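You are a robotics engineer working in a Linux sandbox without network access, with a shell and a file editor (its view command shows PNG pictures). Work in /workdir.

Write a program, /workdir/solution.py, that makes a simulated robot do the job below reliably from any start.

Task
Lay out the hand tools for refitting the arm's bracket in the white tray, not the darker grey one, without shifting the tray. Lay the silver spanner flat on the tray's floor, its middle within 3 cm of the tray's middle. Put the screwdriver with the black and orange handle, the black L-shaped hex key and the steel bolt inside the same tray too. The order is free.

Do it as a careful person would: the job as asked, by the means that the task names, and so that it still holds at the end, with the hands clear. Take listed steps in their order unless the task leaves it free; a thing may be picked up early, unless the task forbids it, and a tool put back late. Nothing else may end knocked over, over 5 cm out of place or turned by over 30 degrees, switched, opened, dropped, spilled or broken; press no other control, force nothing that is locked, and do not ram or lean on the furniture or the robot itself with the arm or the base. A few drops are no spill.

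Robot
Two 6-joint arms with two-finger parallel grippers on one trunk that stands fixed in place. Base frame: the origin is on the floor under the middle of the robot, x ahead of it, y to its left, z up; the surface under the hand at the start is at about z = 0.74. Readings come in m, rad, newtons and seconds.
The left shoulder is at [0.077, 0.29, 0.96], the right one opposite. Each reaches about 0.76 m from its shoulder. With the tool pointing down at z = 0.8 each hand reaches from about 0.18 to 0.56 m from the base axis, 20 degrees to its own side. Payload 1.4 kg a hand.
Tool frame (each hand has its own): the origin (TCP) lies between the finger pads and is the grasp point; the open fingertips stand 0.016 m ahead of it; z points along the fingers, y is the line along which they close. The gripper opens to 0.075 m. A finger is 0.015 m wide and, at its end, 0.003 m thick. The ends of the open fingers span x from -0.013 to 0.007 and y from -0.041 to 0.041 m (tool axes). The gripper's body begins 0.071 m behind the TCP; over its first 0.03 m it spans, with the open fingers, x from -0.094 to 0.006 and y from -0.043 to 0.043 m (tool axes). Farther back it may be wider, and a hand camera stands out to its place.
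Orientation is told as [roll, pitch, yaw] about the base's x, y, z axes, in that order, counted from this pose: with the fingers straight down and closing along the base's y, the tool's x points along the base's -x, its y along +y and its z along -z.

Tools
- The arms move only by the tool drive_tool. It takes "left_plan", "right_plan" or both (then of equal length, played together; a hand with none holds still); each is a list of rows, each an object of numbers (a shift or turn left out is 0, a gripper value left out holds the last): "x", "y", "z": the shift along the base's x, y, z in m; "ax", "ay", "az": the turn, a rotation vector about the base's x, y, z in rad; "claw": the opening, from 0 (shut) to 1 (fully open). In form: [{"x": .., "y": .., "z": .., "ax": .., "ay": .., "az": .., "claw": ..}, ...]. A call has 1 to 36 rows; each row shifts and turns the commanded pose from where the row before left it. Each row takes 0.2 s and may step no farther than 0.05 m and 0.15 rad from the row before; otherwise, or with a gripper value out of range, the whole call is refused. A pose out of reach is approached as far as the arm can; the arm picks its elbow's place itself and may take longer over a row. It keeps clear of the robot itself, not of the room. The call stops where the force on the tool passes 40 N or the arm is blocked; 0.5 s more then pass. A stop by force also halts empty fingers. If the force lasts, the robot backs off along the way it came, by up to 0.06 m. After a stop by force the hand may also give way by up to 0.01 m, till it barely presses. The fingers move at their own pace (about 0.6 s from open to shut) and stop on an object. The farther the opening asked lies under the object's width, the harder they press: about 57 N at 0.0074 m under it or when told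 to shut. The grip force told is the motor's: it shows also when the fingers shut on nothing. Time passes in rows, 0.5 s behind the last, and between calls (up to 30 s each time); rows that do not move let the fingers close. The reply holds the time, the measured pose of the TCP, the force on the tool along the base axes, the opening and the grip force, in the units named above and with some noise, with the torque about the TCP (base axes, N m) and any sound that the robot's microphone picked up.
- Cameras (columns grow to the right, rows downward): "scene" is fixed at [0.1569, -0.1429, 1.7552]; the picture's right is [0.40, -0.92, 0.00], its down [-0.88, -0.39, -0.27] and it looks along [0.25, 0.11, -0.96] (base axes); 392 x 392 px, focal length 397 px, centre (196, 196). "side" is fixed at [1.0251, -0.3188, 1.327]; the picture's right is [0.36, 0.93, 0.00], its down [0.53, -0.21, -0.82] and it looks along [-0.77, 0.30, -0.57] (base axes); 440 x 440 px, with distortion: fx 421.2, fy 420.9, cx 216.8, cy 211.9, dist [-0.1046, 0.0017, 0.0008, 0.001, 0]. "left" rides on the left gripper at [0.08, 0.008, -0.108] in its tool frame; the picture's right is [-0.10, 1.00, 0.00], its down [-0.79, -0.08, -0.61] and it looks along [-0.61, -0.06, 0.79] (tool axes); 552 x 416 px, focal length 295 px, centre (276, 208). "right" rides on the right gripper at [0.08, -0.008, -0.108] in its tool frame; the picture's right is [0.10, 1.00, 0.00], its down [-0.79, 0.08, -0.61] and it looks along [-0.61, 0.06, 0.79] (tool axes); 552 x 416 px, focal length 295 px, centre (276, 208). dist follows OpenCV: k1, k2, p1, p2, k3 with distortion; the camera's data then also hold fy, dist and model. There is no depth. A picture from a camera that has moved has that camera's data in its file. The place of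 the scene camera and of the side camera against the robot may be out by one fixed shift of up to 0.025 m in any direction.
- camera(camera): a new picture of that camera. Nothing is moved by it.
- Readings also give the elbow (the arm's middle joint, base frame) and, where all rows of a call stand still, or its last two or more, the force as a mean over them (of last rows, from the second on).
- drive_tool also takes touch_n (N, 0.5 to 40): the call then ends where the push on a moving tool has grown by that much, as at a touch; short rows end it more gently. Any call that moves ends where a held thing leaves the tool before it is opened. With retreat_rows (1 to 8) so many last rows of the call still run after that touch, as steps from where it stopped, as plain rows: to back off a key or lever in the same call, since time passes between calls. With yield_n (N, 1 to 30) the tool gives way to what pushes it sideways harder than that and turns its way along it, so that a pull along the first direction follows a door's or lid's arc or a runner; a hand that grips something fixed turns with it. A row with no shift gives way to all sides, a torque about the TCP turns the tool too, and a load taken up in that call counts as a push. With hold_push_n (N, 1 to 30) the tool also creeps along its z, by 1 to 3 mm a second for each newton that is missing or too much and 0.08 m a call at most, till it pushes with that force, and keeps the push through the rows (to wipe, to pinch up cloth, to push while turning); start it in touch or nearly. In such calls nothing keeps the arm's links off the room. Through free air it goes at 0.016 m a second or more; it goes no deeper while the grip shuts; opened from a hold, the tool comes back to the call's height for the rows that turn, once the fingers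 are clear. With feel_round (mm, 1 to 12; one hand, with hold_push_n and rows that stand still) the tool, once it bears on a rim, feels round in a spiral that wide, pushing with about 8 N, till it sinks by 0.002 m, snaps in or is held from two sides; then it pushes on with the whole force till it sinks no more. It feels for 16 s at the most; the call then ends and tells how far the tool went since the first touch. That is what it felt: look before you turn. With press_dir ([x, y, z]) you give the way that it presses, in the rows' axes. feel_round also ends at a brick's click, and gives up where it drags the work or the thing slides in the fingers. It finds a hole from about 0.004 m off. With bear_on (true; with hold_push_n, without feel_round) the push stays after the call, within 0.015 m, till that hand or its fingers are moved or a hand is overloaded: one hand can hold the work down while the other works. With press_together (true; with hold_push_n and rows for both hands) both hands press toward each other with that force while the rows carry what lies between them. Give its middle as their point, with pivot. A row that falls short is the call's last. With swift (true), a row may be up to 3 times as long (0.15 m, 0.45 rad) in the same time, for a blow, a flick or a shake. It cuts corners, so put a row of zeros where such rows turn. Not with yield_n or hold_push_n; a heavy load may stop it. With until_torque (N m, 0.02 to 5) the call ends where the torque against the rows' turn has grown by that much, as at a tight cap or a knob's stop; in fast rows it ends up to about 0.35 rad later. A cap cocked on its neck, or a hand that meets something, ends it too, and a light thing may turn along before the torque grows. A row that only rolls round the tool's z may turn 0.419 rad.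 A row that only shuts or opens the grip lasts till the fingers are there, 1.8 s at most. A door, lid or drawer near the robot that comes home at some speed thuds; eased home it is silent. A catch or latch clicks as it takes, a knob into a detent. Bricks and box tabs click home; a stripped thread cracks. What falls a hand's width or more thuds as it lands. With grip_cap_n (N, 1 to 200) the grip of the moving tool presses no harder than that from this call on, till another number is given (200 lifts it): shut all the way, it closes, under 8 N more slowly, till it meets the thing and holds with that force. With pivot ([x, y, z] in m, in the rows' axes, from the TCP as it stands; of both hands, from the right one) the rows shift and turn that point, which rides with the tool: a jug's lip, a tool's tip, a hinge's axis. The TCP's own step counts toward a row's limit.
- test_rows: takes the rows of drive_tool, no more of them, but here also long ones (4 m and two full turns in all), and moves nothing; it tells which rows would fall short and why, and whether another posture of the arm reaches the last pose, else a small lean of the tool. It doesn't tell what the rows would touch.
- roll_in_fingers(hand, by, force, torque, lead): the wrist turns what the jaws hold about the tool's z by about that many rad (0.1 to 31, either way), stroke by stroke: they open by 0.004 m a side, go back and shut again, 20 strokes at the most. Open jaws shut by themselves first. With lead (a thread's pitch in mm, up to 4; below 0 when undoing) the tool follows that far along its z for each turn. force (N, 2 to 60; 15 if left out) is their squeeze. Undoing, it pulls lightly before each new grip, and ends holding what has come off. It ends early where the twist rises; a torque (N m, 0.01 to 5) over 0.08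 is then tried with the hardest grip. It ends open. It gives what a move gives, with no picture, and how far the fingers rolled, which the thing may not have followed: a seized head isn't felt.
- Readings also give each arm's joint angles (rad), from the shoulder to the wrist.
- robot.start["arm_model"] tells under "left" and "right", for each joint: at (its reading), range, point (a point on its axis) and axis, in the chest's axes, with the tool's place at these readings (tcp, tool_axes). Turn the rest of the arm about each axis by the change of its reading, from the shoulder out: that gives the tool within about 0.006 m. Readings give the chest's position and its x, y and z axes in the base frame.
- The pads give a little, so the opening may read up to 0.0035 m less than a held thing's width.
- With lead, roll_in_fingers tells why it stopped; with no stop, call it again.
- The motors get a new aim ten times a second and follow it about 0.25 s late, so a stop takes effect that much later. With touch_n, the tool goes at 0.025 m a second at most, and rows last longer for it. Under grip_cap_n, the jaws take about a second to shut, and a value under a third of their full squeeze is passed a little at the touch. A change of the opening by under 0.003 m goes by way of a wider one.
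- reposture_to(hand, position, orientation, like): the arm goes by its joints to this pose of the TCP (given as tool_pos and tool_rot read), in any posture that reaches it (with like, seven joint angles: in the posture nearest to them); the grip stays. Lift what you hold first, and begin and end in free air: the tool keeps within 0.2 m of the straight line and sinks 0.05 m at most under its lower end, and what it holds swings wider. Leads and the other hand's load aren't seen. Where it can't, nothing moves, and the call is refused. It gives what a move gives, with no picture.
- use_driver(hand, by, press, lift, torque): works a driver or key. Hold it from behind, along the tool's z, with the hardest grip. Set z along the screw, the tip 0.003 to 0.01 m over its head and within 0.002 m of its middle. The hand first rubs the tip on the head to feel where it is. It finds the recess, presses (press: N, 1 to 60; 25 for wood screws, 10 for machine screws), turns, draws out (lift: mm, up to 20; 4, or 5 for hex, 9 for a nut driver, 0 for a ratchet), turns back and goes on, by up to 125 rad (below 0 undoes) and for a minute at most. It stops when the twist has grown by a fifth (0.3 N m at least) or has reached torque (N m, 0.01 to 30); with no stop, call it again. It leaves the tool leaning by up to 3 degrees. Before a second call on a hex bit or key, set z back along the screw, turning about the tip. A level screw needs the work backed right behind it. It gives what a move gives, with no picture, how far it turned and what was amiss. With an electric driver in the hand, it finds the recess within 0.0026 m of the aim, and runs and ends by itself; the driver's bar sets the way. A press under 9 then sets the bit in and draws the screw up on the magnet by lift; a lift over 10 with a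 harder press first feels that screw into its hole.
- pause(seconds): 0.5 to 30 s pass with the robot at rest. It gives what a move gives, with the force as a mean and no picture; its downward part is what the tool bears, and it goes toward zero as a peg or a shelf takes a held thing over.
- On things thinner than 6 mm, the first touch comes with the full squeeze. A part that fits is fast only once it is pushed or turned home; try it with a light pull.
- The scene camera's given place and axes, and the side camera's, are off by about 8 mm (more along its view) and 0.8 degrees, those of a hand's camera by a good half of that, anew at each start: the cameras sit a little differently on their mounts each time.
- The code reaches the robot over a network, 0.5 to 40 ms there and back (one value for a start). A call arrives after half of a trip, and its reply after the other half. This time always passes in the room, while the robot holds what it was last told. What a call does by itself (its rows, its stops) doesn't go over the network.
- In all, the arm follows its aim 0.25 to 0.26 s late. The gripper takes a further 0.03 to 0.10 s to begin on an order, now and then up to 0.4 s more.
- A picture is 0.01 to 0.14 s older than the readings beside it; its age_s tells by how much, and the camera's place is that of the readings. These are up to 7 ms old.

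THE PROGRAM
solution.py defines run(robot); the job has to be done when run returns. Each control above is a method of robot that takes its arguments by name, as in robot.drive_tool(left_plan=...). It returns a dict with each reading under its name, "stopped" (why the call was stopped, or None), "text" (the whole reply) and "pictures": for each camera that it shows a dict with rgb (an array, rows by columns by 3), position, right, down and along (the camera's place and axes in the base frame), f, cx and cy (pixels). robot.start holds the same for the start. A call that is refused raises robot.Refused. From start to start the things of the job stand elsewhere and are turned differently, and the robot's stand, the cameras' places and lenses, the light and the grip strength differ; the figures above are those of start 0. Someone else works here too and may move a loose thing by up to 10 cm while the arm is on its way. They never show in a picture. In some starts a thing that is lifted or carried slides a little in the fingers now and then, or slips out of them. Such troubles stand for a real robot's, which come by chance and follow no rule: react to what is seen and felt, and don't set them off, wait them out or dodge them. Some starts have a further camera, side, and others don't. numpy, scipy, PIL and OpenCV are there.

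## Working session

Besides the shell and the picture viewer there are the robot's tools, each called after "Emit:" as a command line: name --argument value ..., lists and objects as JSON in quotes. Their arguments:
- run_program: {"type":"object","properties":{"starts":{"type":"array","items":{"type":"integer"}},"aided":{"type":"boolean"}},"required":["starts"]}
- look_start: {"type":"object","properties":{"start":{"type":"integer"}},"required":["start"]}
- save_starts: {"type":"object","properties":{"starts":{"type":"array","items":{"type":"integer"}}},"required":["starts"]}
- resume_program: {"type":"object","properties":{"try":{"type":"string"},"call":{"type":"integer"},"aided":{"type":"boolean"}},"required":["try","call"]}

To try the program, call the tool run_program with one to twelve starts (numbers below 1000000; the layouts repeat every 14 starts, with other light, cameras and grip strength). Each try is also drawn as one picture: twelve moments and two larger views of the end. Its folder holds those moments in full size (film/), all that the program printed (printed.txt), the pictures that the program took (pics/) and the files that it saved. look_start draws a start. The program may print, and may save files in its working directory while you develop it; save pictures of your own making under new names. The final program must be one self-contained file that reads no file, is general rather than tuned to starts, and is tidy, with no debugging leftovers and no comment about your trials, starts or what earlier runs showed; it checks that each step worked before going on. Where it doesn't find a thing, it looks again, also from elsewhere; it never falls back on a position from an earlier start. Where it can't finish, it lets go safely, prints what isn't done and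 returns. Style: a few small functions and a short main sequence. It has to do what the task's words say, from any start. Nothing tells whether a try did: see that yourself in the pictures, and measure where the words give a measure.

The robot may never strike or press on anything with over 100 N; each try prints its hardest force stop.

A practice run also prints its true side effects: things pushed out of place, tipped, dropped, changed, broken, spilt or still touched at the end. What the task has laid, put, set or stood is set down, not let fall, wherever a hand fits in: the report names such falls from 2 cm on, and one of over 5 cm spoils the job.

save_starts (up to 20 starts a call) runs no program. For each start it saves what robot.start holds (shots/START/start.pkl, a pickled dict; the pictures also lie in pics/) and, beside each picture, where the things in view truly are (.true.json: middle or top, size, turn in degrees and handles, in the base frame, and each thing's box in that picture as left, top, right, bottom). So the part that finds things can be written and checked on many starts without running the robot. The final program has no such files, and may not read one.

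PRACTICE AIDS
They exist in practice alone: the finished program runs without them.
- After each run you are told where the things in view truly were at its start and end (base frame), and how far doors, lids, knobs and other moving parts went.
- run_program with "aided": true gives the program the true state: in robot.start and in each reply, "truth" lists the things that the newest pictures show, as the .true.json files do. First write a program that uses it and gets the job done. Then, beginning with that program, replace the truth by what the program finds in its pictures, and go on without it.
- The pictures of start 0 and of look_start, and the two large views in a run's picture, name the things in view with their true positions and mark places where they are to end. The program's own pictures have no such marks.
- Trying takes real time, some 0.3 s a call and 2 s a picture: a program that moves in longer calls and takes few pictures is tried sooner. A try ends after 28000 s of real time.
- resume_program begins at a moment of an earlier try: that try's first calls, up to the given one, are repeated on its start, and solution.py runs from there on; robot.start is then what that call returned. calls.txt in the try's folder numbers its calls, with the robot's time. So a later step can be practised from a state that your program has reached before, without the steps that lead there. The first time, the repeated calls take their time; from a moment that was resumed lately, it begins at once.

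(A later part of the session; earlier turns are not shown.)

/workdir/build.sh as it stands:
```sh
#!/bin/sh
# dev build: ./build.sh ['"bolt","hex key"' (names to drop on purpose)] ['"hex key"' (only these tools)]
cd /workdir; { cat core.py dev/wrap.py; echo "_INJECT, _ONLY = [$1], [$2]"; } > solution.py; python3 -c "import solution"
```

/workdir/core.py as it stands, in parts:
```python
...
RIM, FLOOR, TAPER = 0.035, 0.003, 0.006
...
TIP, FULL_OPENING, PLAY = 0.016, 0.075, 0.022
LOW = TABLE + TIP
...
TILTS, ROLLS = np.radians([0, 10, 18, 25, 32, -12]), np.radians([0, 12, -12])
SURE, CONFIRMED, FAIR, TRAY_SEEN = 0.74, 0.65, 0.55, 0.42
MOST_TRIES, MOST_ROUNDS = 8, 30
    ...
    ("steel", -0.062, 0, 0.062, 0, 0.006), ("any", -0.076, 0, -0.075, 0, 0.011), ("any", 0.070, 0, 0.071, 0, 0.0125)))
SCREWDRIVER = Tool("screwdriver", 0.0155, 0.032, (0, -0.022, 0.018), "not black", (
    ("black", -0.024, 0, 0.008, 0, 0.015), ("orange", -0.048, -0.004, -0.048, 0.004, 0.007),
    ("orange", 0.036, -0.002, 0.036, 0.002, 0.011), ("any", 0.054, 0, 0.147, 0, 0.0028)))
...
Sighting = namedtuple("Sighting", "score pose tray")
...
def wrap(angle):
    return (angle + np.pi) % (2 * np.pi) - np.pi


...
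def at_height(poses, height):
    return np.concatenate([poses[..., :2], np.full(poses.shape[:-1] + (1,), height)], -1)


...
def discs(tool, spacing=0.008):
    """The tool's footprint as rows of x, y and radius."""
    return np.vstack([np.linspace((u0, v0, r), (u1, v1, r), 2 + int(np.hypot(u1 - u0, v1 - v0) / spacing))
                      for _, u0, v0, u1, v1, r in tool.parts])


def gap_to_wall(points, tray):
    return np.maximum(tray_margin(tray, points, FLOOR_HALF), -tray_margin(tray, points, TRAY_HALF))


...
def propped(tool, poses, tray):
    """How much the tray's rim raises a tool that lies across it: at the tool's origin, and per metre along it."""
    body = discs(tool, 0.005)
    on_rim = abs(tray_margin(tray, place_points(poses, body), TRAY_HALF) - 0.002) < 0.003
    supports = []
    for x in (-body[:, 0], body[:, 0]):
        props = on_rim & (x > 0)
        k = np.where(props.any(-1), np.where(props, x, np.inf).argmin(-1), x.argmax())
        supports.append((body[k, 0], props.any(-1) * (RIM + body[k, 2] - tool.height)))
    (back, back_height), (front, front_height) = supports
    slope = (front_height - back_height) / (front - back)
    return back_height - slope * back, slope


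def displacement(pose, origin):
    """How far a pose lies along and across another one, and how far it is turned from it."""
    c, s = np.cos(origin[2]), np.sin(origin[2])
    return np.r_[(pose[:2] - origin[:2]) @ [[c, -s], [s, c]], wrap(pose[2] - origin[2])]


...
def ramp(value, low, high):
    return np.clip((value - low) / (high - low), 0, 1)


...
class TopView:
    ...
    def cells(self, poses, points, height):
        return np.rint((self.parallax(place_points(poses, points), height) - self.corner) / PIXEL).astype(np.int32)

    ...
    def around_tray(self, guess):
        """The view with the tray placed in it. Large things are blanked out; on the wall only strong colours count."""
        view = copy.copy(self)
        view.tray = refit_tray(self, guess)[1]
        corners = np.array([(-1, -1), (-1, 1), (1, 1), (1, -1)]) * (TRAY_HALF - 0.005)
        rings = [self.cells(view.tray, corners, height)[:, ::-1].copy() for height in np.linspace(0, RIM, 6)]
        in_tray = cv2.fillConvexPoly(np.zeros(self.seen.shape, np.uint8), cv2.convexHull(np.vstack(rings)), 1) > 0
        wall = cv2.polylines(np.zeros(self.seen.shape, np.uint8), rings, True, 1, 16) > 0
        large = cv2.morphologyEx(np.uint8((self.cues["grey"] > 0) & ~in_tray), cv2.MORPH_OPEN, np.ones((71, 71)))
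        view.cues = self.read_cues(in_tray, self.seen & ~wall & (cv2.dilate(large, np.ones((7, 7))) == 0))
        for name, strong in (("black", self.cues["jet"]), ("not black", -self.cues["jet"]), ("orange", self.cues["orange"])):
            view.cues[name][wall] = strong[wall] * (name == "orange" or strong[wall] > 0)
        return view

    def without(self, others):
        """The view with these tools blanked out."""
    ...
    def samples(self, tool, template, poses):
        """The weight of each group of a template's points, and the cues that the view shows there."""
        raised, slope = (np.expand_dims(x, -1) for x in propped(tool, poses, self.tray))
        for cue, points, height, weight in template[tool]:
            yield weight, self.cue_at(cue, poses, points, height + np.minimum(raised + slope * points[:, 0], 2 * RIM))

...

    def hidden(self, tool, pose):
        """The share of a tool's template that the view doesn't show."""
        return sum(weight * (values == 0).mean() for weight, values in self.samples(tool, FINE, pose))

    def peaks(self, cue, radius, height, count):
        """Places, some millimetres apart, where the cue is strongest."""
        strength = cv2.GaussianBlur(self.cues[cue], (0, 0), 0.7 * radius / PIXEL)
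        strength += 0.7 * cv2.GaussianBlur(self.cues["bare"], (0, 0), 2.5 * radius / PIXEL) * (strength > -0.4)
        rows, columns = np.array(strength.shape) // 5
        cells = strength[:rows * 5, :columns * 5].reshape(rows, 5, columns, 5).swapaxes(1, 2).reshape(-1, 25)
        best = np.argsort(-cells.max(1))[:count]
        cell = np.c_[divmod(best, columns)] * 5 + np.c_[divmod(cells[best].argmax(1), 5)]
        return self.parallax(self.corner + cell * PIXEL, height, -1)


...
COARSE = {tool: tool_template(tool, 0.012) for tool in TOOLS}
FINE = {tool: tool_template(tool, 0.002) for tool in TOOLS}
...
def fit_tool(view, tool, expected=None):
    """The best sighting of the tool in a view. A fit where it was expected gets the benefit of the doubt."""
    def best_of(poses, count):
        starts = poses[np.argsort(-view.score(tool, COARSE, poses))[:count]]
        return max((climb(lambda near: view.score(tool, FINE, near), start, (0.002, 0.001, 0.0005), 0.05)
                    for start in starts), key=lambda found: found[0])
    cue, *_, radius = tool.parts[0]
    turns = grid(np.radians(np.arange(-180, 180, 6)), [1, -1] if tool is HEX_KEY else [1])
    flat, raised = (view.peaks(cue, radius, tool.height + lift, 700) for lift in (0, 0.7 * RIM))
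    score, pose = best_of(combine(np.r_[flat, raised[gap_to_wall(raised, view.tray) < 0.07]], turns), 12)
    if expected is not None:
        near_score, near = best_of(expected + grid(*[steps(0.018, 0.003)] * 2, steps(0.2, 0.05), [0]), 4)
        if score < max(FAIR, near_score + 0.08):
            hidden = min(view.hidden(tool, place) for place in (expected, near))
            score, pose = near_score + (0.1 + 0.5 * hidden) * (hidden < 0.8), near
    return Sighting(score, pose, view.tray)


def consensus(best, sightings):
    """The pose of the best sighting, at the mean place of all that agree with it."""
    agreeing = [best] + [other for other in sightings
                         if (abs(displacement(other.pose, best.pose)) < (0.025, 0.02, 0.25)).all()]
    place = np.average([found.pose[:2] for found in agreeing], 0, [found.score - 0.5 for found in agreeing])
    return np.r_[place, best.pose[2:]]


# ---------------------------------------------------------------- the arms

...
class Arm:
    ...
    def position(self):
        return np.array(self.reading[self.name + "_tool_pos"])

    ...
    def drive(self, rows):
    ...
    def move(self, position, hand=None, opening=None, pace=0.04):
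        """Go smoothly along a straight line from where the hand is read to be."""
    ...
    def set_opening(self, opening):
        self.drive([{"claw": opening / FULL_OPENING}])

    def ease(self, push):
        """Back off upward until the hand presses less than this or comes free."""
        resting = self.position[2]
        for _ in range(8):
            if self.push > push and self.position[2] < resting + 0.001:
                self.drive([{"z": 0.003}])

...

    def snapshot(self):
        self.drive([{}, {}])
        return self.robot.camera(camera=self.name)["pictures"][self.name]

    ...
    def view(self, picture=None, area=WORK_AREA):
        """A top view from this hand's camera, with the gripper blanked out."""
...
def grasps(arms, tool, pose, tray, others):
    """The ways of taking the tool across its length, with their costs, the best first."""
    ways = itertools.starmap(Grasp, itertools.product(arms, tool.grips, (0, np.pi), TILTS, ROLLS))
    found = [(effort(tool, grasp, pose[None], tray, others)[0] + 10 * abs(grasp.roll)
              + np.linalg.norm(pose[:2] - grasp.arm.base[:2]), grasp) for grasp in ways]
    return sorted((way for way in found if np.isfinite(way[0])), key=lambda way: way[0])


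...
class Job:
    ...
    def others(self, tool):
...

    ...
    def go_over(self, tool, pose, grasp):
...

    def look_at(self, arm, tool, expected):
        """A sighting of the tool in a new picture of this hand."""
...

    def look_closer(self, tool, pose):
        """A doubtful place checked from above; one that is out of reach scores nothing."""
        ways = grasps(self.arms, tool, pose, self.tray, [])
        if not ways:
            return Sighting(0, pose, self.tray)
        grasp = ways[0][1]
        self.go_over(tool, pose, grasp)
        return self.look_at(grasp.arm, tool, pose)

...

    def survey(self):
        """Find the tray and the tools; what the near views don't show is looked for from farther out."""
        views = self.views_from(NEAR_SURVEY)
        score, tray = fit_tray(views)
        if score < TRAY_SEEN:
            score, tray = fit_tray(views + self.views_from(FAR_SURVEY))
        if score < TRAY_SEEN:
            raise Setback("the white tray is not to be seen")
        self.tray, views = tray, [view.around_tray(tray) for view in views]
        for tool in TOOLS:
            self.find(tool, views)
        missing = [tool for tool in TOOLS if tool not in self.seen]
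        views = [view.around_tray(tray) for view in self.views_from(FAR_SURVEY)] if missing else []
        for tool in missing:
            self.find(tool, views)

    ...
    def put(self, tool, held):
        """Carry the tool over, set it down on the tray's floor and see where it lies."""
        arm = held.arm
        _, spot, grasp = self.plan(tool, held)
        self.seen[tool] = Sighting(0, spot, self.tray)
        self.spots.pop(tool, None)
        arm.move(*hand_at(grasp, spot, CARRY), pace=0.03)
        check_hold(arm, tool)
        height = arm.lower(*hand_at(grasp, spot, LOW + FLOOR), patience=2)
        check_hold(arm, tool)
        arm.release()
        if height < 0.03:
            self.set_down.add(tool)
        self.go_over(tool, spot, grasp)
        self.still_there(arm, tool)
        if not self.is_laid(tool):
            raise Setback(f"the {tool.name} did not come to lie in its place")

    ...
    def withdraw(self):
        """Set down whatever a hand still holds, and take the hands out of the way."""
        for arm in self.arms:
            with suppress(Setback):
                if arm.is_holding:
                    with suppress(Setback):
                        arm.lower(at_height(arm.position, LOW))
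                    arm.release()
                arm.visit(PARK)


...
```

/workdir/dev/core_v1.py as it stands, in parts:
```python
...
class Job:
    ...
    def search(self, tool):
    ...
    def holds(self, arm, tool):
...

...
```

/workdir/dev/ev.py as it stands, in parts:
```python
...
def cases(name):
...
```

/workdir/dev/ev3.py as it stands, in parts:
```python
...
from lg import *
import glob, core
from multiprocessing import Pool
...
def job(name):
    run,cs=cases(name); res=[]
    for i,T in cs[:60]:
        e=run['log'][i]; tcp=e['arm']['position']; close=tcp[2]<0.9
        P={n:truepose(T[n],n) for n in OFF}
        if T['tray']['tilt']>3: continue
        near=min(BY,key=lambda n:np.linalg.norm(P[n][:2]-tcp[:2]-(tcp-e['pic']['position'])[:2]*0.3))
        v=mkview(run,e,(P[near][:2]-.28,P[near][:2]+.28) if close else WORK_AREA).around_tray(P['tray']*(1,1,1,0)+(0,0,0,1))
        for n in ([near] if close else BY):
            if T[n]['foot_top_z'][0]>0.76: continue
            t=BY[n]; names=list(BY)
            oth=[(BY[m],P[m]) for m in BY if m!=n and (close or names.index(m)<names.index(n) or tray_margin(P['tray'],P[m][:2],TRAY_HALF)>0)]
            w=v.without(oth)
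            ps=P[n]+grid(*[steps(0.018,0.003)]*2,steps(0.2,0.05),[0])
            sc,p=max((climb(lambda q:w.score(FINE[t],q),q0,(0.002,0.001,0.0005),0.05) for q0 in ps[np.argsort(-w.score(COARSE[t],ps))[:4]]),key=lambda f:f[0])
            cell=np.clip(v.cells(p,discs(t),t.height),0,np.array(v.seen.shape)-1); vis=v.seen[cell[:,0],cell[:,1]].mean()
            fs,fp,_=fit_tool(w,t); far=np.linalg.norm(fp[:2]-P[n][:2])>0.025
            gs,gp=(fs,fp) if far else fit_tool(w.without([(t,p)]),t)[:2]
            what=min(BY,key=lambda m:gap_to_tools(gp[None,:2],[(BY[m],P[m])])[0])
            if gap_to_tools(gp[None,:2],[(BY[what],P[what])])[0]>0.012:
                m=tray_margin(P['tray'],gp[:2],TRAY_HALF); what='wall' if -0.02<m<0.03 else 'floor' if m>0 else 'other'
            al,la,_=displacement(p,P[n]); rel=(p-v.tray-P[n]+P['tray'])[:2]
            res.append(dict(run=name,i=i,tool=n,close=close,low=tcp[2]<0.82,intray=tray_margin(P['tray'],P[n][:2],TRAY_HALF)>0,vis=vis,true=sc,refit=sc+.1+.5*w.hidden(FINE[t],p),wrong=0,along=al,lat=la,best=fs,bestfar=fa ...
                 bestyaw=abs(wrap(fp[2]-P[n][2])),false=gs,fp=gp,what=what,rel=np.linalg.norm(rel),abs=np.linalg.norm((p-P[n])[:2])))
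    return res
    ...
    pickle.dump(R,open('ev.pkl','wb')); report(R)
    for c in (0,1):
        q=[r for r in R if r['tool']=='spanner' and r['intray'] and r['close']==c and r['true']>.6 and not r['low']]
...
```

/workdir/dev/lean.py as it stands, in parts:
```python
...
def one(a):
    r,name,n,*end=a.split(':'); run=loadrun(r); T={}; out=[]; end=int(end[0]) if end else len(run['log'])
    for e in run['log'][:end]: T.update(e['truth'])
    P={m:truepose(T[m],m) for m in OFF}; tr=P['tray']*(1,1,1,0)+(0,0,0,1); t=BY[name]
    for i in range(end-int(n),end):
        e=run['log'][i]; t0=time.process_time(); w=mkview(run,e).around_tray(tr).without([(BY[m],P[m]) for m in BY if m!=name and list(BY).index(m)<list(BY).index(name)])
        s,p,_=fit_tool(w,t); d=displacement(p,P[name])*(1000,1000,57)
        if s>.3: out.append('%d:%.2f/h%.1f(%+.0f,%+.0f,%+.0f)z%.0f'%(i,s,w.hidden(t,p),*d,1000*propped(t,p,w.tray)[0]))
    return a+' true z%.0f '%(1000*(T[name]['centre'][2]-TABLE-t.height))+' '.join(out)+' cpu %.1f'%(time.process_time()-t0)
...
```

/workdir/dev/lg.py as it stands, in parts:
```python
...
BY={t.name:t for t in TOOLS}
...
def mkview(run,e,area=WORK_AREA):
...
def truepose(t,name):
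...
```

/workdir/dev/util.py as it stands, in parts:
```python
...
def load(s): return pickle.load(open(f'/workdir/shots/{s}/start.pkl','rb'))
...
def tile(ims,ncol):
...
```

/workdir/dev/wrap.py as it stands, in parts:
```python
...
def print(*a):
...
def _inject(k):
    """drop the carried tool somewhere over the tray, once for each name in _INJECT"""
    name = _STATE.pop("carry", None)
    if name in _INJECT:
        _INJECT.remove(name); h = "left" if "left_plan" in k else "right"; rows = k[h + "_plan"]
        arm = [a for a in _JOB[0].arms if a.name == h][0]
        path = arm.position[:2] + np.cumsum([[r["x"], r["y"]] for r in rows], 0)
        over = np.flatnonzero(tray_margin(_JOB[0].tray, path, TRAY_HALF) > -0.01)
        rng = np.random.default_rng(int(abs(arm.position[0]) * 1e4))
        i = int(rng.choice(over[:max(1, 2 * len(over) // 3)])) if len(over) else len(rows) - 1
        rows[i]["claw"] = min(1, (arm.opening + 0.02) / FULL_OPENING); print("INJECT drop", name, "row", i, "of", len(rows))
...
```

```bash
cd /workdir && cat > /tmp/e.py <<'EOF'
s = open('/workdir/core.py').read()
def rep(a, b):
    global s
    assert s.count(a) == 1, (s.count(a), a)
    s = s.replace(a, b)
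def between(a, b, new):
    global s
    i = s.index(a); j = s.index(b, i)
    s = s[:i] + new + s[j:]
rep("SURE, CONFIRMED, FAIR, TRAY_SEEN = 0.74, 0.65, 0.55, 0.42", "SURE, CONFIRMED, FAIR, FAINT, TRAY_SEEN = 0.74, 0.65, 0.55, 0.42, 0.42")
between("def consensus(best, sightings):", "# ---------------------------------------------------------------- the arms", '''def agree(pose, other):
    return (abs(displacement(pose, other)) < (0.025, 0.018, 0.22)).all()


def consensus(best, sightings):
    """The pose of the best sighting, at the mean place of all good ones that agree with it."""
    agreeing = [best] + [other for other in sightings if other.score > FAIR and agree(other.pose, best.pose)]
    place = np.average([found.pose[:2] for found in agreeing], 0, [found.score - 0.5 for found in agreeing])
    return np.r_[place, best.pose[2:]]


def leads(sightings):
    """The different poses among these sightings that deserve a closer look; the tray's wall excuses a faint one."""
    poses = []
    for score, pose, tray in sightings:
        bar = FAINT if gap_to_wall(pose[:2], tray) < 0.08 else FAIR
        if score > bar and not any(agree(pose, other) for other in poses):
            poses.append(pose)
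    return poses


''')
between("    def look_closer(self, tool, pose):", "    def survey(self):", '''    def look_closer(self, tool, poses):
        """The best sighting from above these places, as far as a hand gets there."""
        best = Sighting(0, None, None)
        for pose in poses:
            for _, grasp in grasps(self.arms, tool, pose, self.tray, [])[:1]:
                self.go_over(tool, pose, grasp)
                best = max(best, self.look_at(grasp.arm, tool, pose), key=lambda found: found.score)
            if best.score > SURE + 0.05:
                break
        return best

    def find(self, tool, views):
        """Look for the tool in these views and where it was last; if it isn't found, its place becomes unknown."""
        last = self.seen.pop(tool, None)
        sightings = [fit_tool(view.without(self.others(tool)), tool, last and last.pose) for view in views]
        sightings.sort(key=lambda found: -found.score)
        best = sightings[0]
        if best.score < SURE:
            best = self.look_closer(tool, leads(sightings)[:4] + ([last.pose] if last else []))
        if best.score > CONFIRMED:
            self.seen[tool] = Sighting(best.score, consensus(best, sightings), self.tray)

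''')
rep('''        for name, strong in (("black", self.cues["jet"]), ("not black", -self.cues["jet"]), ("orange", self.cues["orange"])):
            view.cues[name][wall] = strong[wall] * (name == "orange" or strong[wall] > 0)
''', '''        view.cues["orange"][wall] = self.cues["orange"][wall]
        view.cues["black"][wall] = np.maximum(self.cues["jet"][wall], 0)
        view.cues["not black"][wall] = np.maximum(-self.cues["jet"][wall], 0)
''')
rep('''        """The view with the tray placed in it. Large things are blanked out; on the wall only strong colours count."""''',
    '''        """The view with the tray placed in it. Large things are blanked; on the wall only strong colours count."""''')
open('/workdir/core.py', 'w').write(s)
s = open('/workdir/dev/wrap.py').read()
rep("over[:max(1, 2 * len(over) // 3)]", "over[:max(1, 3 * len(over) // 4)]")
rep("> -0.01)", "> -0.03)")
open('/workdir/dev/wrap.py', 'w').write(s)
EOF
python3 /tmp/e.py && ./build.sh '"hex key","spanner","screwdriver"'
```

```text
(no output)
```

Emit:
run_program --starts '[1,3,5,7]' --aided true

```text
start 1: the program ran to its end; ended at 594 s after 421 calls; force stops 0; side effects: spanner was dropped, not set down; hex key was dropped, not set down; spanner was let fall 10 cm into its place; hex key was let fall 9 cm into its place; picture: runs/020_start1/film.png
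truly, at the start (base frame, m): spanner middle [0.359, -0.29, 0.744], turned 0.0 degrees; white tray top [0.49, -0.072, 0.743], turned 81.0 degrees; cross screwdriver middle [0.45, 0.157, 0.755], turned 13.0 degrees; white tray middle [0.49, -0.072, 0.757], turned 81.0 degrees; hex key middle [0.212, -0.123, 0.742], turned 73.0 degrees; bolt middle [0.242, 0.013, 0.749], turned 104.0 degrees; red wooden block middle [0.53, 0.27, 0.76], turned -110.0 degrees; small cup middle [0.539, -0.488, 0.78], turned -110.0 degrees; foam windscreen middle [0.72, -0.167, 0.777], turned -26.0 degrees; yellow wooden block middle [0.63, 0.24, 0.76], turned -76.0 degrees
truly, at the end (base frame, m): spanner middle [0.48, -0.076, 0.748], turned -72.0 degrees; white tray top [0.49, -0.072, 0.743], turned 81.0 degrees; cross screwdriver middle [0.423, -0.079, 0.752], turned 89.0 degrees; white tray middle [0.49, -0.072, 0.757], turned 81.0 degrees; hex key middle [0.486, -0.131, 0.746], turned -81.0 degrees; bolt middle [0.549, -0.044, 0.753], turned 59.0 degrees; green wooden block middle [0.52, 0.45, 0.76], turned -59.0 degrees; red wooden block middle [0.53, 0.27, 0.76], turned -110.0 degrees; small cup middle [0.539, -0.488, 0.78], turned -110.0 degrees; blue wooden block middle [0.58, 0.35, 0.76], turned -93.0 degrees; yellow corn tub middle [0.53, 0.57, 0.768], turned -60.0 degrees; yellow wooden block middle [0.63, 0.24, 0.76], turned -76.0 degrees
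truly, parts that move: microphone mute button slides from 0 (shut) to 2 (open) mm: -0 at the start, -0 to -0 on the way, -0 at the end
['hex key is not in the fingers.', 'spanner is not in the fingers.', 'screwdriver is not where it was expected.', 'screwdriver is not in the fingers.', 'All done: the four tools lie in the white tray']

start 3: the program ran to its end; ended at 1019 s after 671 calls; force stops 0; side effects: none; picture: runs/020_start3/film.png
truly, at the start (base frame, m): spanner middle [0.535, -0.213, 0.744], turned 0.0 degrees; white tray top [0.535, -0.021, 0.743], turned -85.0 degrees; cross screwdriver middle [0.359, 0.309, 0.755], turned -177.0 degrees; white tray middle [0.535, -0.021, 0.757], turned -85.0 degrees; hex key middle [0.289, -0.135, 0.742], turned 160.0 degrees; bolt middle [0.41, 0.211, 0.749], turned 47.0 degrees; red wooden block middle [0.58, 0.32, 0.76], turned -110.0 degrees; small cup middle [0.589, -0.438, 0.78], turned -110.0 degrees; yellow pole clamp middle [0.21, -0.5, 0.618], slid to -0.0 (shut -0.547, open 0.514)
truly, at the end (base frame, m): spanner middle [0.518, -0.012, 0.748], turned 70.0 degrees; white tray top [0.512, -0.009, 0.743], turned -94.0 degrees; cross screwdriver middle [0.457, -0.019, 0.752], turned -109.0 degrees; white tray middle [0.512, -0.009, 0.757], turned -94.0 degrees; hex key middle [0.289, -0.135, 0.742], turned 160.0 degrees; bolt middle [0.448, 0.073, 0.753], turned 72.0 degrees; red wooden block middle [0.58, 0.32, 0.76], turned -110.0 degrees; small cup middle [0.589, -0.438, 0.78], turned -110.0 degrees; green wooden block middle [0.57, 0.5, 0.76], turned -59.0 degrees; blue wooden block middle [0.63, 0.4, 0.76], turned -93.0 degrees
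truly, parts that move: yellow pole clamp slides from -547 (shut) to 514 (open) mm: -0 at the start, -0 to -0 on the way, -0 at the end
['hex key is not in the fingers.', 'hex key is not in the fingers.', 'hex key is not in the fingers.', 'hex key is not in the fingers.', 'hex key is not where it was expected.', 'hex key is not where it was expected.', 'hex key is not where it was expected.', 'hex key is not where it was expected.', 'spanner is not in the fingers.', 'screwdriver is not in the fingers.', 'Not done: hex key.']

start 5: the program ran to its end; ended at 747 s after 526 calls; force stops 0; side effects: none; picture: runs/020_start5/film.png
truly, at the start (base frame, m): spanner middle [0.414, -0.432, 0.744], turned 0.0 degrees; white tray top [0.473, -0.056, 0.743], turned -103.0 degrees; cross screwdriver middle [0.273, 0.235, 0.755], turned 63.0 degrees; white tray middle [0.473, -0.056, 0.757], turned -103.0 degrees; hex key middle [0.351, -0.29, 0.742], turned -18.0 degrees; bolt middle [0.256, -0.068, 0.749], turned -141.0 degrees; red wooden block middle [0.53, 0.22, 0.76], turned -110.0 degrees; yellow wooden block middle [0.63, 0.19, 0.76], turned -76.0 degrees
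truly, at the end (base frame, m): spanner middle [0.465, -0.063, 0.748], turned 72.0 degrees; white tray top [0.466, -0.058, 0.743], turned -103.0 degrees; cross screwdriver middle [0.42, -0.043, 0.759], turned 74.0 degrees; white tray middle [0.466, -0.058, 0.757], turned -103.0 degrees; hex key middle [0.504, -0.135, 0.746], turned -79.0 degrees; bolt middle [0.541, 0.02, 0.753], turned -61.0 degrees; green wooden block middle [0.52, 0.4, 0.76], turned -59.0 degrees; red wooden block middle [0.53, 0.22, 0.76], turned -110.0 degrees; yellow corn tub middle [0.53, 0.52, 0.768], turned -60.0 degrees; small cup middle [0.539, -0.538, 0.78], turned -110.0 degrees; blue wooden block middle [0.58, 0.3, 0.76], turned -93.0 degrees
truly, parts that move: yellow pole clamp slides from -547 (shut) to 514 (open) mm: -0 at the start, -0 to -0 on the way, -0 at the end
['hex key is not in the fingers.', 'hex key is not in the fingers.', 'spanner is not in the fingers.', 'screwdriver is not in the fingers.', 'fingers met something over the screwdriver.', 'fingers met something over the screwdriver.', 'All done: the four tools lie in the white tray']

start 7: the program ran to its end; ended at 607 s after 443 calls; force stops 0; side effects: none; picture: runs/020_start7/film.png
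truly, at the start (base frame, m): spanner middle [0.562, -0.384, 0.744], turned 0.0 degrees; white tray top [0.545, -0.05, 0.743], turned 102.0 degrees; cross screwdriver middle [0.403, 0.259, 0.755], turned -56.0 degrees; white tray middle [0.545, -0.05, 0.757], turned 102.0 degrees; hex key middle [0.346, -0.109, 0.742], turned 72.0 degrees; bolt middle [0.285, 0.076, 0.749], turned -18.0 degrees; red wooden block middle [0.58, 0.27, 0.76], turned -110.0 degrees
truly, at the end (base frame, m): spanner middle [0.518, -0.051, 0.748], turned 83.0 degrees; white tray top [0.52, -0.036, 0.743], turned 101.0 degrees; cross screwdriver middle [0.474, -0.033, 0.759], turned -84.0 degrees; white tray middle [0.52, -0.036, 0.757], turned 101.0 degrees; hex key middle [0.575, -0.141, 0.746], turned 31.0 degrees; bolt middle [0.558, -0.071, 0.753], turned -101.0 degrees; green wooden block middle [0.57, 0.45, 0.76], turned -59.0 degrees; red wooden block middle [0.58, 0.27, 0.76], turned -110.0 degrees; small cup middle [0.589, -0.488, 0.78], turned -110.0 degrees; blue wooden block middle [0.63, 0.35, 0.76], turned -93.0 degrees; yellow corn tub middle [0.58, 0.57, 0.768], turned -60.0 degrees
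truly, parts that move: microphone mute button slides from 0 (shut) to 2 (open) mm: -0 at the start, -0 to -0 on the way, -0 at the end
['hex key is not in the fingers.', 'spanner is not in the fingers.', 'screwdriver is not in the fingers.', 'All done: the four tools lie in the white tray']
```

```bash
cd /workdir; cat > dev/drops.py <<'EOF'
# every loss of a tool and the picks/set-downs that follow
import sys,glob,re,numpy as np
num=r'-?\d+\.?\d*(?:e-?\d+)?'; f=lambda s:np.array([float(x) for x in re.findall(num,s)])
for d in sorted(sum([glob.glob(f'/workdir/runs/{a}*/trace.txt') for a in sys.argv[1:]],[])):
    T={};ev={};cur=None;lost=set();last=''
    for l in open(d):
        if l.startswith('      TRUE'):
            n=re.match(r'\s+TRUE (.*?) \[',l).group(1); T[n]=f(l)
        elif l.startswith('INJECT') : n=re.match(r'INJECT drop (.*) row',l).group(1); lost.add(n); ev[n]=[]
        elif l.startswith('plan'): cur=re.match(r'plan (.*?) (left|right)',l).group(1); g=f(l)
        elif l.startswith('down') and cur in lost: ev[cur].append('| pick at %s z%.3f t%d r%d dn%+.0f'%(T[cur][:2],T[cur][2],g[2],g[3],1000*f(l)[0]))
        elif '{} 0.0 ->' in l and cur in lost: ev[cur].append('op%s'%re.search(r'op (\S+)',l).group(1))
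        elif l.startswith('landed') and cur in lost: ev[cur].append('put %s dn%+.0f'%(T[cur][:2],1000*f(l)[0]))
    for n,e in ev.items(): print(d.split('/')[-2],n,' '.join(e)[:230])
EOF
python3 dev/drops.py 017_start3 017_start4 017_start5 020; for s in 3 7; do echo == $s; grep -v "^   #.*picture\|^find\|TRUE [^t]" runs/020_start$s/trace.txt | awk '/^plan|^held|^down|^landed|INJECT/{ctx=$0} /^   #/{c=$0} /TRUE tray/{if(n++) print substr(ctx,1,46) " || " substr(c,4,48) " || " substr($0,17,32)}' | tr -s ' ' | awk 'NR%2==1' | head -9; done
```

```text
017_start3 bolt | pick at [0.441 0.153] z0.747 t25 r0 dn+0 op0.0082 put [0.593 0.062] dn+4
017_start3 hex key | pick at [ 0.468 -0.112] z0.746 t32 r0 dn+3 op0.0047 put [ 0.558 -0.091] dn+5
017_start3 spanner | pick at [ 0.527 -0.146] z0.748 t18 r0 dn+3 op0.0123 put [ 0.536 -0.021] dn+9 | pick at [ 0.538 -0.02 ] z0.750 t32 r0 dn+4 op0.0123 put [ 0.537 -0.021] dn+7
017_start3 screwdriver | pick at [0.44 0.06] z0.787 t10 r0 dn+34
017_start4 bolt | pick at [ 0.548 -0.089] z0.749 t32 r0 dn+2 op0.0083 put [ 0.572 -0.105] dn+3
017_start4 hex key | pick at [ 0.599 -0.085] z0.746 t32 r-12 dn+4 op0.0037 put [ 0.608 -0.137] dn+4
017_start4 spanner | pick at [ 0.59  -0.243] z0.744 t25 r0 dn+0 op0.0122 put [ 0.596 -0.062] dn+6
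017_start4 screwdriver 
017_start5 bolt | pick at [ 0.386 -0.024] z0.751 t10 r0 dn+1 op0.0087 put [ 0.521 -0.149] dn+1
017_start5 hex key | pick at [ 0.428 -0.109] z0.746 t10 r0 dn+1 op0.0049 put [ 0.43  -0.116] dn+1
017_start5 spanner 
017_start5 screwdriver | pick at [0.417 0.015] z0.764 t10 r0 dn+4 op0.0322 put [ 0.41  -0.057] dn+1
020_start1 hex key | pick at [ 0.493 -0.117] z0.746 t0 r0 dn+2 op0.0046 put [ 0.487 -0.131] dn+2
020_start1 spanner | pick at [ 0.485 -0.083] z0.748 t0 r0 dn+2 op0.012 put [ 0.489 -0.073] dn+3
020_start1 screwdriver | pick at [0.509 0.012] z0.752 t25 r0 dn+11 op0.0315 put [ 0.422 -0.08 ] dn+12
020_start3 spanner | pick at [ 0.508 -0.091] z0.748 t18 r0 dn+4 op0.0123 put [ 0.518 -0.013] dn+8
020_start3 screwdriver | pick at [0.373 0.171] z0.748 t10 r0 dn-0 op0.0318 put [ 0.466 -0.024] dn+6
020_start5 hex key | pick at [ 0.499 -0.067] z0.746 t0 r0 dn+1 op0.0048 put [ 0.511 -0.133] dn+1
020_start5 spanner | pick at [ 0.452 -0.112] z0.748 t10 r0 dn+1 op0.0121 put [ 0.47  -0.063] dn+1
020_start5 screwdriver | pick at [0.402 0.017] z0.771 t0 r0 dn+30 | pick at [0.402 0.017] z0.771 t0 r0 dn+23 | pick at [0.4   0.018] z0.771 t10 r0 dn+4 op0.0325 put [ 0.425 -0.042] dn+6
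020_start7 hex key | pick at [ 0.469 -0.124] z0.746 t25 r0 dn+0 op0.0042 put [ 0.6   -0.151] dn-1
020_start7 spanner | pick at [ 0.532 -0.16 ] z0.750 t18 r0 dn+3 op0.0127 put [ 0.54  -0.062] dn+1
020_start7 screwdriver | pick at [0.467 0.04 ] z0.780 t10 r0 dn-12 op0.0312 put [ 0.488 -0.049] dn+12
== 3
down -0.0135 || #107 t143.2 l 1 [0, 0, 0] {} 0.0 -> [0.5879, 0.1 || [0.525, -0.016, 0.758] yaw -89.0
down 0.0015 || #233 t322.3 l 1 [0, 0, 0] {} 0.0 -> [0.5689, 0.1 || [0.512, -0.016, 0.758] yaw -94.0
plan hex key left -0.02 [ 0. 32. 0.] 12.0 [ 0 || #283 t398.9 l 1 [-0.0003, 0.0016, -0.003] {} -> || [0.513, -0.012, 0.757] yaw -94.0
landed 0.0081 || #540 t855.5 r 1 [0, 0, 0] {} 0.37733333333333335 || [0.513, -0.008, 0.757] yaw -94.0
== 7
down 0.0027 || #284 t413.3 r 7 [0.0, 0.0, 0.1123] {} -> [0.529 || [0.537, -0.051, 0.757] yaw 100.0
landed 0.0122 || #413 t572.6 l 4 [0.0, 0.0, 0.0569] {} -> [0.457 || [0.52, -0.036, 0.757] yaw 101.0 
```

```bash
cd /workdir && grep -A40 "^   #40[0-1] " runs/020_start7/trace.txt | grep -B12 -A4 "^   #413" | grep -v "TRUE [bhs][oep]" | tr -s ' ' | sed -E 's/ t[0-9.]+ / /; s/\{\} //' | cut -c1-135; echo; grep -B3 -A6 "^   #284 " runs/020_start7/trace.txt | tr -s ' ' | sed -E 's/ t[0-9.]+ / /; s/\{\} //'| cut -c1-135; echo; grep "^find hex\|^look hex" runs/020_start3/trace.txt | head -4 | tr -s ' ' | cut -c1-120
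```

```text
 #407 l 1 [0, 0, -0.003] -> [0.4825, 0.0034, 0.7712] [0.27, -0.225, -1.599] F [-3.2, 0.7, 8.8] op 0.0312 57.2 
landed 0.0122
 #408 l 1 [0, 0, 0.003] -> [0.4824, 0.0031, 0.7717] [0.272, -0.223, -1.599] F [1.0, -1.7, 7.7] op 0.0312 56.8 
 #409 l 1 [0, 0, 0.003] -> [0.4822, 0.0033, 0.7718] [0.272, -0.223, -1.599] F [0.6, -0.6, 6.5] op 0.0312 57.3 
 #410 l 1 [0, 0, 0.003] -> [0.4825, 0.0037, 0.772] [0.271, -0.222, -1.597] F [2.6, -2.0, 4.9] op 0.0312 56.9 
 #411 l 1 [0, 0, 0.003] -> [0.4824, 0.0045, 0.7725] [0.271, -0.222, -1.597] F [3.6, -4.9, 4.6] op 0.0312 57.0 
 #412 l 1 [0, 0, 0] 0.6293333333333333 -> [0.4848, 0.0056, 0.7741] [0.281, -0.208, -1.607] F [4.7, -4.4, 3.2] op 0.0472 0.0 
 TRUE screwdriver [0.486, -0.045, 0.759] yaw -91.0 tilt 0 [0.744, 0.775]
 TRUE tray [0.533, -0.048, 0.757] yaw 100.0 tilt 0 [0.74, 0.775]
 #413 l 4 [0.0, 0.0, 0.0569] -> [0.457, 0.0284, 0.7937] [0.162, -0.115, -1.594] F [-1.1, 1.4, -1.7] op 0.0473 0.0 
 TRUE screwdriver [0.474, -0.033, 0.759] yaw -84.0 tilt 0 [0.744, 0.775]
 TRUE tray [0.52, -0.036, 0.757] yaw 101.0 tilt 0 [0.74, 0.775]

 #283 r 1 [0, 0, 0] 0.0 -> [0.5381, -0.1635, 0.7587] [-0.023, -0.264, 0.489] F [-5.1, -2.0, 4.1] op 0.0127 57.5 
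 TRUE spanner [0.534, -0.162, 0.75] yaw 28.0 tilt 4 [0.743, 0.757]
 TRUE hex key [0.599, -0.153, 0.747] yaw 31.0 tilt 180 [0.744, 0.749]
 #284 r 7 [0.0, 0.0, 0.1123] -> [0.5299, -0.1665, 0.8424] [-0.012, -0.215, 0.485] F [-1.2, 0.5, -3.3] op 0.0126 57.3 
 TRUE spanner [0.524, -0.165, 0.833] yaw 27.0 tilt 4 [0.824, 0.841]
 TRUE tray [0.537, -0.051, 0.757] yaw 100.0 tilt 0 [0.74, 0.775]
 TRUE hex key [0.59, -0.156, 0.746] yaw 30.0 tilt 180 [0.744, 0.749]
 TRUE bolt [0.574, -0.086, 0.753] yaw -102.0 tilt 0 [0.744, 0.761]
 #285 r 2 [0.0, 0.0, 0.0286] -> [0.5303, -0.1665, 0.869] [-0.011, -0.211, 0.485] F [-1.3, -0.7, -3.5] op 0.0126 57.1 
 TRUE spanner [0.524, -0.165, 0.859] yaw 27.0 tilt 4 [0.851, 0.868]

look hex key 0.74 [ 0.2884 -0.1117 2.7774 1. ] tray [ 0.5395 -0.0195 -1.5237]
look hex key 0.67 [0.4474 0.1172 3.2169 1. ] tray [ 0.5325 -0.0215 -1.4903]
look hex key 0.85 [ 0.5978 0.1222 0.0747 -1. ] tray [ 0.5405 -0.0215 -1.4903]
find hex key 0.66 0.50 0.50 0.69 0.68 0.50* 0.59 0.50 [ 0.5978 0.1222 0.0747 -1. ]
```

```bash
cd /workdir; cat > /tmp/e.py <<'EOF'
s = open('/workdir/core.py').read()
def rep(a, b):
    global s
    assert s.count(a) == 1, (s.count(a), a)
    s = s.replace(a, b)
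def between(a, b, new):
    global s
    i = s.index(a); j = s.index(b, i)
    s = s[:i] + new + s[j:]
between('''        view.cues["orange"][wall] = self.cues''', "        return view\n", '''        handle = np.where(wall, self.cues["jet"], view.cues["black"])
        view.cues.update({"orange": self.cues["orange"], "handle": handle, "not handle": -handle})
''')
rep('''        """The view with the tray placed in it. Large things are blanked; on the wall only strong colours count."""''',
    '''        """The view with the tray placed in it; large things are blanked, and the wall for all but the handle."""''')
rep('''(0, -0.022, 0.018), "not black", (
    ("black", -0.024''', '''(0, -0.022, 0.018), "not handle", (
    ("handle", -0.024''')
between("    def ease(self, push):", "    def snapshot(self):", '''    def back_off(self, far_enough):
        """Step upward, as the soft arm is slow to follow, until the test of its push and its rise holds."""
        resting = self.position[2]
        for _ in range(10):
            if not far_enough(self.push, self.position[2] - resting):
                self.drive([{"z": 0.003}])

    def ease(self, most):
        """Take the weight off the fingertips without leaving the ground."""
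        self.back_off(lambda push, rise: push < most or rise > 0.001)

    def release(self):
        """Lift the fingertips just off what they rest on, and open a little."""
        self.back_off(lambda push, rise: rise > (0.001 if push < 1.5 else 0.006))
        self.set_opening(min(FULL_OPENING, self.opening + 0.014))

    def lower(self, target, hand=None, loaded=False):
        """Step down until the soft arm presses or no longer follows; returns how far over the target that is.

        The hand is steered only where nothing can touch yet, which with a load ends higher up.
        """
        stalls, left = 0, self.position[2] - target[2]
        while left > -0.012 and stalls < (3 - loaded if left < 0.008 else 2 if self.push > 8 else 9):
            step = 0.003 if stalls else float(np.clip(left / 3, 0.003, 0.015))
            if left > (0.04 if loaded else 0.007) and not stalls:
                self.move(target + (0, 0, left - step), hand)
            else:
                self.drive([{"z": -step}])
            sunk, left = left - (self.position[2] - target[2]), self.position[2] - target[2]
            stalls = stalls + 1 if sunk < 0.4 * step else 0
        return left

''')
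rep("LOW + FLOOR), patience=2)", "LOW + FLOOR), loaded=True)")
rep("arm.lower(at_height(arm.position, LOW))", "arm.lower(at_height(arm.position, LOW), loaded=True)")
open('/workdir/core.py', 'w').write(s)
s = open('/workdir/dev/ev3.py').read()
s = s.replace("w.score(FINE[t],q)", "w.score(t,FINE,q)").replace("w.score(COARSE[t],ps)", "w.score(t,COARSE,ps)").replace("w.hidden(FINE[t],p)", "w.hidden(t,p)").replace("cs[:60]", "cs[:26]")
s = s.replace("            what=min(BY,", "            gs2=fit_tool(w.without([(t,p)]),t,gp)[0] if close else 0\n            what=min(BY,").replace("wrong=0,", "wrong=gs2,")
s = s[:s.index("    for c in (0,1):")]
open('/workdir/dev/ev3.py', 'w').write(s)
EOF
python3 /tmp/e.py && ./build.sh && cd dev && time OMP_NUM_THREADS=1 python3 ev3.py 020 016 014_start10 014_start8 | cut -c1-170
```

```text
spanner     far table    n 40 true [0.5  0.69 0.83] refit [0.75 0.85] wrongplace [0. 0.] err90 [4. 6.] wrong best 0 flipped 1
spanner     far tray     n  7 true [0.65 0.67 0.81] refit [0.8 0.8] wrongplace [0. 0.] err90 [7. 5.] wrong best 0 flipped 4
spanner     close table  n 16 true [0.55 0.57 0.74] refit [0.79 0.8 ] wrongplace [0.76 0.76] err90 [8. 3.] wrong best 1 flipped 0
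spanner     close tray   n  6 true [0.72 0.73 0.79] refit [0.82 0.84] wrongplace [0.83 0.83] err90 [10.  5.] wrong best 0 flipped 2
      false on other        0.53(020s1:7) 0.51(020s5:23) 0.50(016s9:20) 0.50(020s3:20) n>.55: 0
screwdriver far table    n 28 true [0.53 0.67 0.81] refit [0.73 0.79] wrongplace [0. 0.] err90 [6. 8.] wrong best 0 flipped 0
screwdriver far tray     n  8 true [0.55 0.63 0.74] refit [0.66 0.74] wrongplace [0. 0.] err90 [8. 4.] wrong best 0 flipped 0
screwdriver close table  n  9 true [0.54 0.58 0.78] refit [0.81 0.84] wrongplace [0.73 0.73] err90 [9. 3.] wrong best 0 flipped 0
screwdriver close tray   n  3 true [0.75 0.76 0.82] refit [0.85 0.88] wrongplace [0.81 0.81] err90 [11.  2.] wrong best 0 flipped 0
hex key     far table    n 37 true [0.62 0.67 0.87] refit [0.72 0.77] wrongplace [0. 0.] err90 [6. 6.] wrong best 1 flipped 0
hex key     far tray     n 24 true [0.18 0.32 0.85] refit [0.66 0.74] wrongplace [0. 0.] err90 [13.  5.] wrong best 6 flipped 0
hex key     close table  n 25 true [0.64 0.66 0.83] refit [0.74 0.76] wrongplace [0.74 0.76] err90 [7. 8.] wrong best 0 flipped 0
hex key     close tray   n 12 true [0.56 0.7  0.92] refit [0.84 0.92] wrongplace [0.73 0.78] err90 [5. 4.] wrong best 0 flipped 0
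      false on other        0.56(014s8:20) 0.56(014s8:0) 0.55(014s10:0) 0.55(020s7:13) n>.55: 4
      false on wall         0.63(016s12:0) 0.60(016s12:13) 0.48(016s2:2) 0.47(016s12:15) n>.55: 2
bolt        far table    n 32 true [0.63 0.73 0.82] refit [0.78 0.83] wrongplace [0. 0.] err90 [11.  7.] wrong best 0 flipped 0
bolt        far tray     n 39 true [0.29 0.49 0.74] refit [0.6  0.69] wrongplace [0. 0.] err90 [15. 10.] wrong best 5 flipped 6
bolt        close table  n 21 true [0.62 0.68 0.76] refit [0.77 0.78] wrongplace [0.82 0.95] err90 [18.  7.] wrong best 0 flipped 0
bolt        close tray   n 10 true [0.61 0.7  0.8 ] refit [0.71 0.8 ] wrongplace [0.78 0.82] err90 [7. 4.] wrong best 0 flipped 0
      false on other        0.58(020s7:9) 0.57(014s10:25) 0.55(020s3:11) 0.54(016s9:25) n>.55: 2
      false on screwdriver  0.58(016s12:13) 0.56(016s12:0) 0.45(016s9:7) 0.45(016s9:23) n>.55: 2
      false on wall         0.70(020s5:8) 0.60(016s2:5) 0.58(014s8:4) 0.56(014s8:17) n>.55: 4
real	7m40.653s
user	14m26.007s
sys	0m28.705s
```

```bash
cd /workdir/dev && cat > fp2.py <<'EOF'
# draw the worst false matches of ev.pkl: tool what count
from lg import *
from ev import cases
R=pickle.load(open('ev.pkl','rb')); ims=[]
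for a in sys.argv[1:]:
    n,what,k=a.split(':'); n={'k':'hex key','b':'bolt','s':'spanner'}[n]; t=BY[n]
    for r in sorted([r for r in R if r['tool']==n and r['what']==what],key=lambda r:-r['false'])[:int(k)]:
        run,cs=cases(r['run']); T=dict(cs)[r['i']]; e=run['log'][r['i']]; tr=truepose(T['tray'],'tray'); p=r['fp']
        v=mkview(run,e).around_tray(tr); c=v.cells(p,np.zeros((1,2)),0.01+propped(t,p,v.tray)[0])[0]
        rgb=v.rgb[...,::-1].copy(); m=np.dstack([np.uint8(127.5*(1+v.cues[t.parts[0][0]]))]*3); ra,sl=propped(t,p,v.tray)
        for q in v.cells(p,discs(t,.003),t.height+ra+sl*discs(t,.003)[:,0]): cv2.circle(m,(int(q[1]),int(q[0])),1,(0,0,255),-1)
        for im in(rgb,m):
            im=cv2.resize(np.pad(im,((70,70),(70,70),(0,0)))[c[0]:c[0]+140,c[1]:c[1]+140][::-1,::-1].copy(),None,fx=1.5,fy=1.5); cv2.putText(im,'%s %.2f z%.0f'%(n,r['false'],1000*ra),(3,15),0,.5,(255,0,0),2); ims.append(im)
cv2.imwrite('m1.png',tile(ims,6))
EOF
OMP_NUM_THREADS=1 python3 fp2.py b:wall:4 k:wall:2
```

```text
(no output)
```

View /workdir/dev/m1.png

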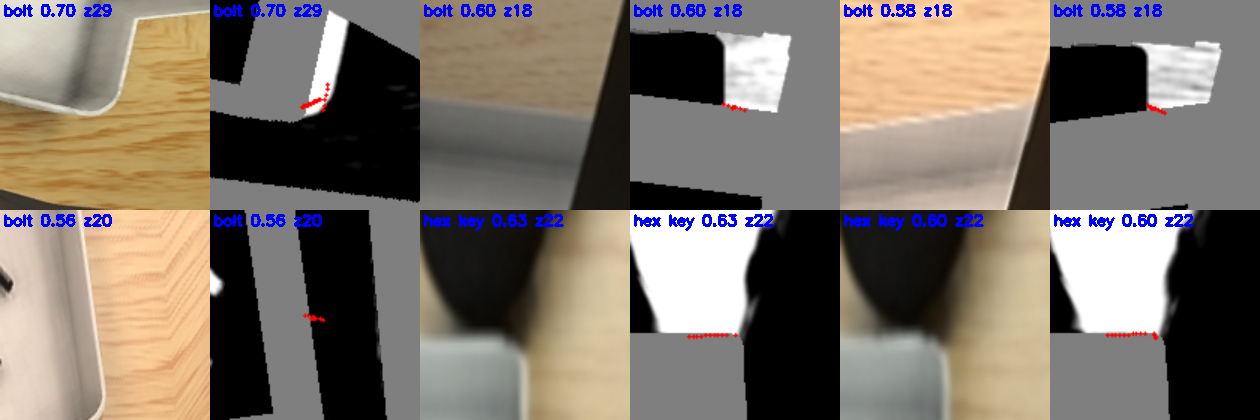

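```bash
cd /workdir && cat > /tmp/e.py <<'EOF'
s = open('/workdir/core.py').read()
def rep(a, b):
    global s
    assert s.count(a) == 1, (s.count(a), a)
    s = s.replace(a, b)
def between(a, b, new):
    global s
    i = s.index(a); j = s.index(b, i)
    s = s[:i] + new + s[j:]
rep('''    return back_height - slope * back, slope
''', '''    stable = abs(slope) < 0.55
    return stable * (back_height - slope * back), stable * slope
''')
rep("height + np.minimum(raised + slope * points[:, 0], 2 * RIM))", "height + raised + slope * points[:, 0])")
between("    def hidden(self, tool, pose):", "    def peaks(", '''    def allowance(self, tool, pose):
        """What is made up to a fit for the share that the view hides, as far as the tool's own parts are seen."""
        groups = list(self.samples(tool, FINE, pose))
        hidden = sum(weight * (values == 0).mean() for weight, values in groups)
        evidence = sum(weight * values.mean() for weight, values in groups[-len(tool.parts):])
        return (0.1 + 0.5 * hidden) * ramp(evidence, 0.1, 0.27)

''')
rep('''            hidden = min(view.hidden(tool, place) for place in (expected, near))
            score, pose = near_score + (0.1 + 0.5 * hidden) * (hidden < 0.8), near
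''', '''            score, pose = near_score + view.allowance(tool, near), near
''')
open('/workdir/core.py', 'w').write(s)
s = open('/workdir/dev/ev3.py').read()
s = s.replace("sc+.1+.5*w.hidden(t,p)", "sc+w.allowance(t,p)").replace("        if T['tray']['tilt']>3: continue", "        if T['tray']['tilt']>3 or (os.environ.get('CLOSE') and not close): continue").replace("import glob, core", "import glob, core, os").replace("cs[:26]", "cs[:70 if os.environ.get('CLOSE') else 26]")
s += "    print('lowest',[(r['run'].replace('_start','s'),r['i'],r['tool'][:3],round(float(r['refit']),2)) for r in sorted([r for r in R if r['close']],key=lambda r:r['refit'])[:8]])\n    print('phantom',[(r['run'].replace('_start','s'),r['i'],r['tool'][:3],r['what'],round(float(r['wrong']),2)) for r in sorted(R,key=lambda r:-r['wrong'])[:10]])\n"
open('/workdir/dev/ev3.py', 'w').write(s)
s = open('/workdir/dev/lean.py').read()
open('/workdir/dev/lean.py', 'w').write(s.replace("w.hidden(t,p)", "w.allowance(t,p)"))
EOF
python3 /tmp/e.py && ./build.sh && cd dev && time CLOSE=1 OMP_NUM_THREADS=1 python3 ev3.py 020 016 014_start10 014_start8 | cut -c1-420
```

```text
spanner     close table  n 20 true [0.55 0.56 0.73] refit [0.78 0.8 ] wrongplace [0.32 0.55] err90 [8. 3.] wrong best 1 flipped 0
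spanner     close tray   n 23 true [0.42 0.51 0.76] refit [0.57 0.81] wrongplace [0.72 0.83] err90 [14.  6.] wrong best 2 flipped 9
      false on other        0.50(016s9:20) 0.43(016s2:17) 0.38(020s3:103) 0.35(016s9:17) n>.55: 0
screwdriver close table  n 22 true [0.41 0.53 0.76] refit [0.6  0.79] wrongplace [0.41 0.71] err90 [11.  3.] wrong best 1 flipped 0
screwdriver close tray   n 15 true [0.49 0.64 0.75] refit [0.77 0.82] wrongplace [0.43 0.63] err90 [21.  6.] wrong best 1 flipped 0
hex key     close table  n 25 true [0.64 0.66 0.83] refit [0.74 0.76] wrongplace [0.69 0.74] err90 [7. 8.] wrong best 0 flipped 0
hex key     close tray   n 15 true [0.56 0.75 0.93] refit [0.84 0.95] wrongplace [0.44 0.53] err90 [5. 4.] wrong best 0 flipped 0
bolt        close table  n 21 true [0.62 0.68 0.76] refit [0.75 0.77] wrongplace [0.76 0.86] err90 [18.  7.] wrong best 0 flipped 0
bolt        close tray   n 13 true [0.44 0.63 0.79] refit [0.67 0.71] wrongplace [0.69 0.72] err90 [21.  4.] wrong best 0 flipped 1
      false on other        0.62(020s5:8) 0.58(020s7:9) 0.55(020s3:11) 0.51(020s3:13) n>.55: 2
      false on wall         0.51(016s9:9) 0.39(020s5:9) 0.38(020s3:72) 0.38(020s3:14) n>.55: 0
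lowest [('020s3', 10, 'bol', 0.0), ('020s3', 15, 'bol', 0.0), ('020s3', 25, 'bol', 0.0), ('020s3', 35, 'bol', 0.0), ('020s3', 45, 'bol', 0.0), ('020s3', 14, 'bol', 0.09), ('020s3', 73, 'bol', 0.18), ('020s3', 24, 'bol', 0.2)]
phantom [('020s5', 8, 'bol', 'other', 0.86), ('016s9', 20, 'spa', 'other', 0.83), ('020s3', 11, 'bol', 'other', 0.82), ('016s9', 9, 'bol', 'wall', 0.76), ('020s5', 12, 'hex', 'wall', 0.74), ('016s2', 17, 'spa', 'other', 0.74), ('020s1', 9, 'bol', 'other', 0.74), ('016s9', 17, 'spa', 'other', 0.73), ('020s7', 9, 'bol', 'other', 0.72), ('016s0', 12, 'hex', 'other', 0.72)]
real	3m10.342s
user	5m32.180s
sys	0m25.014s
```

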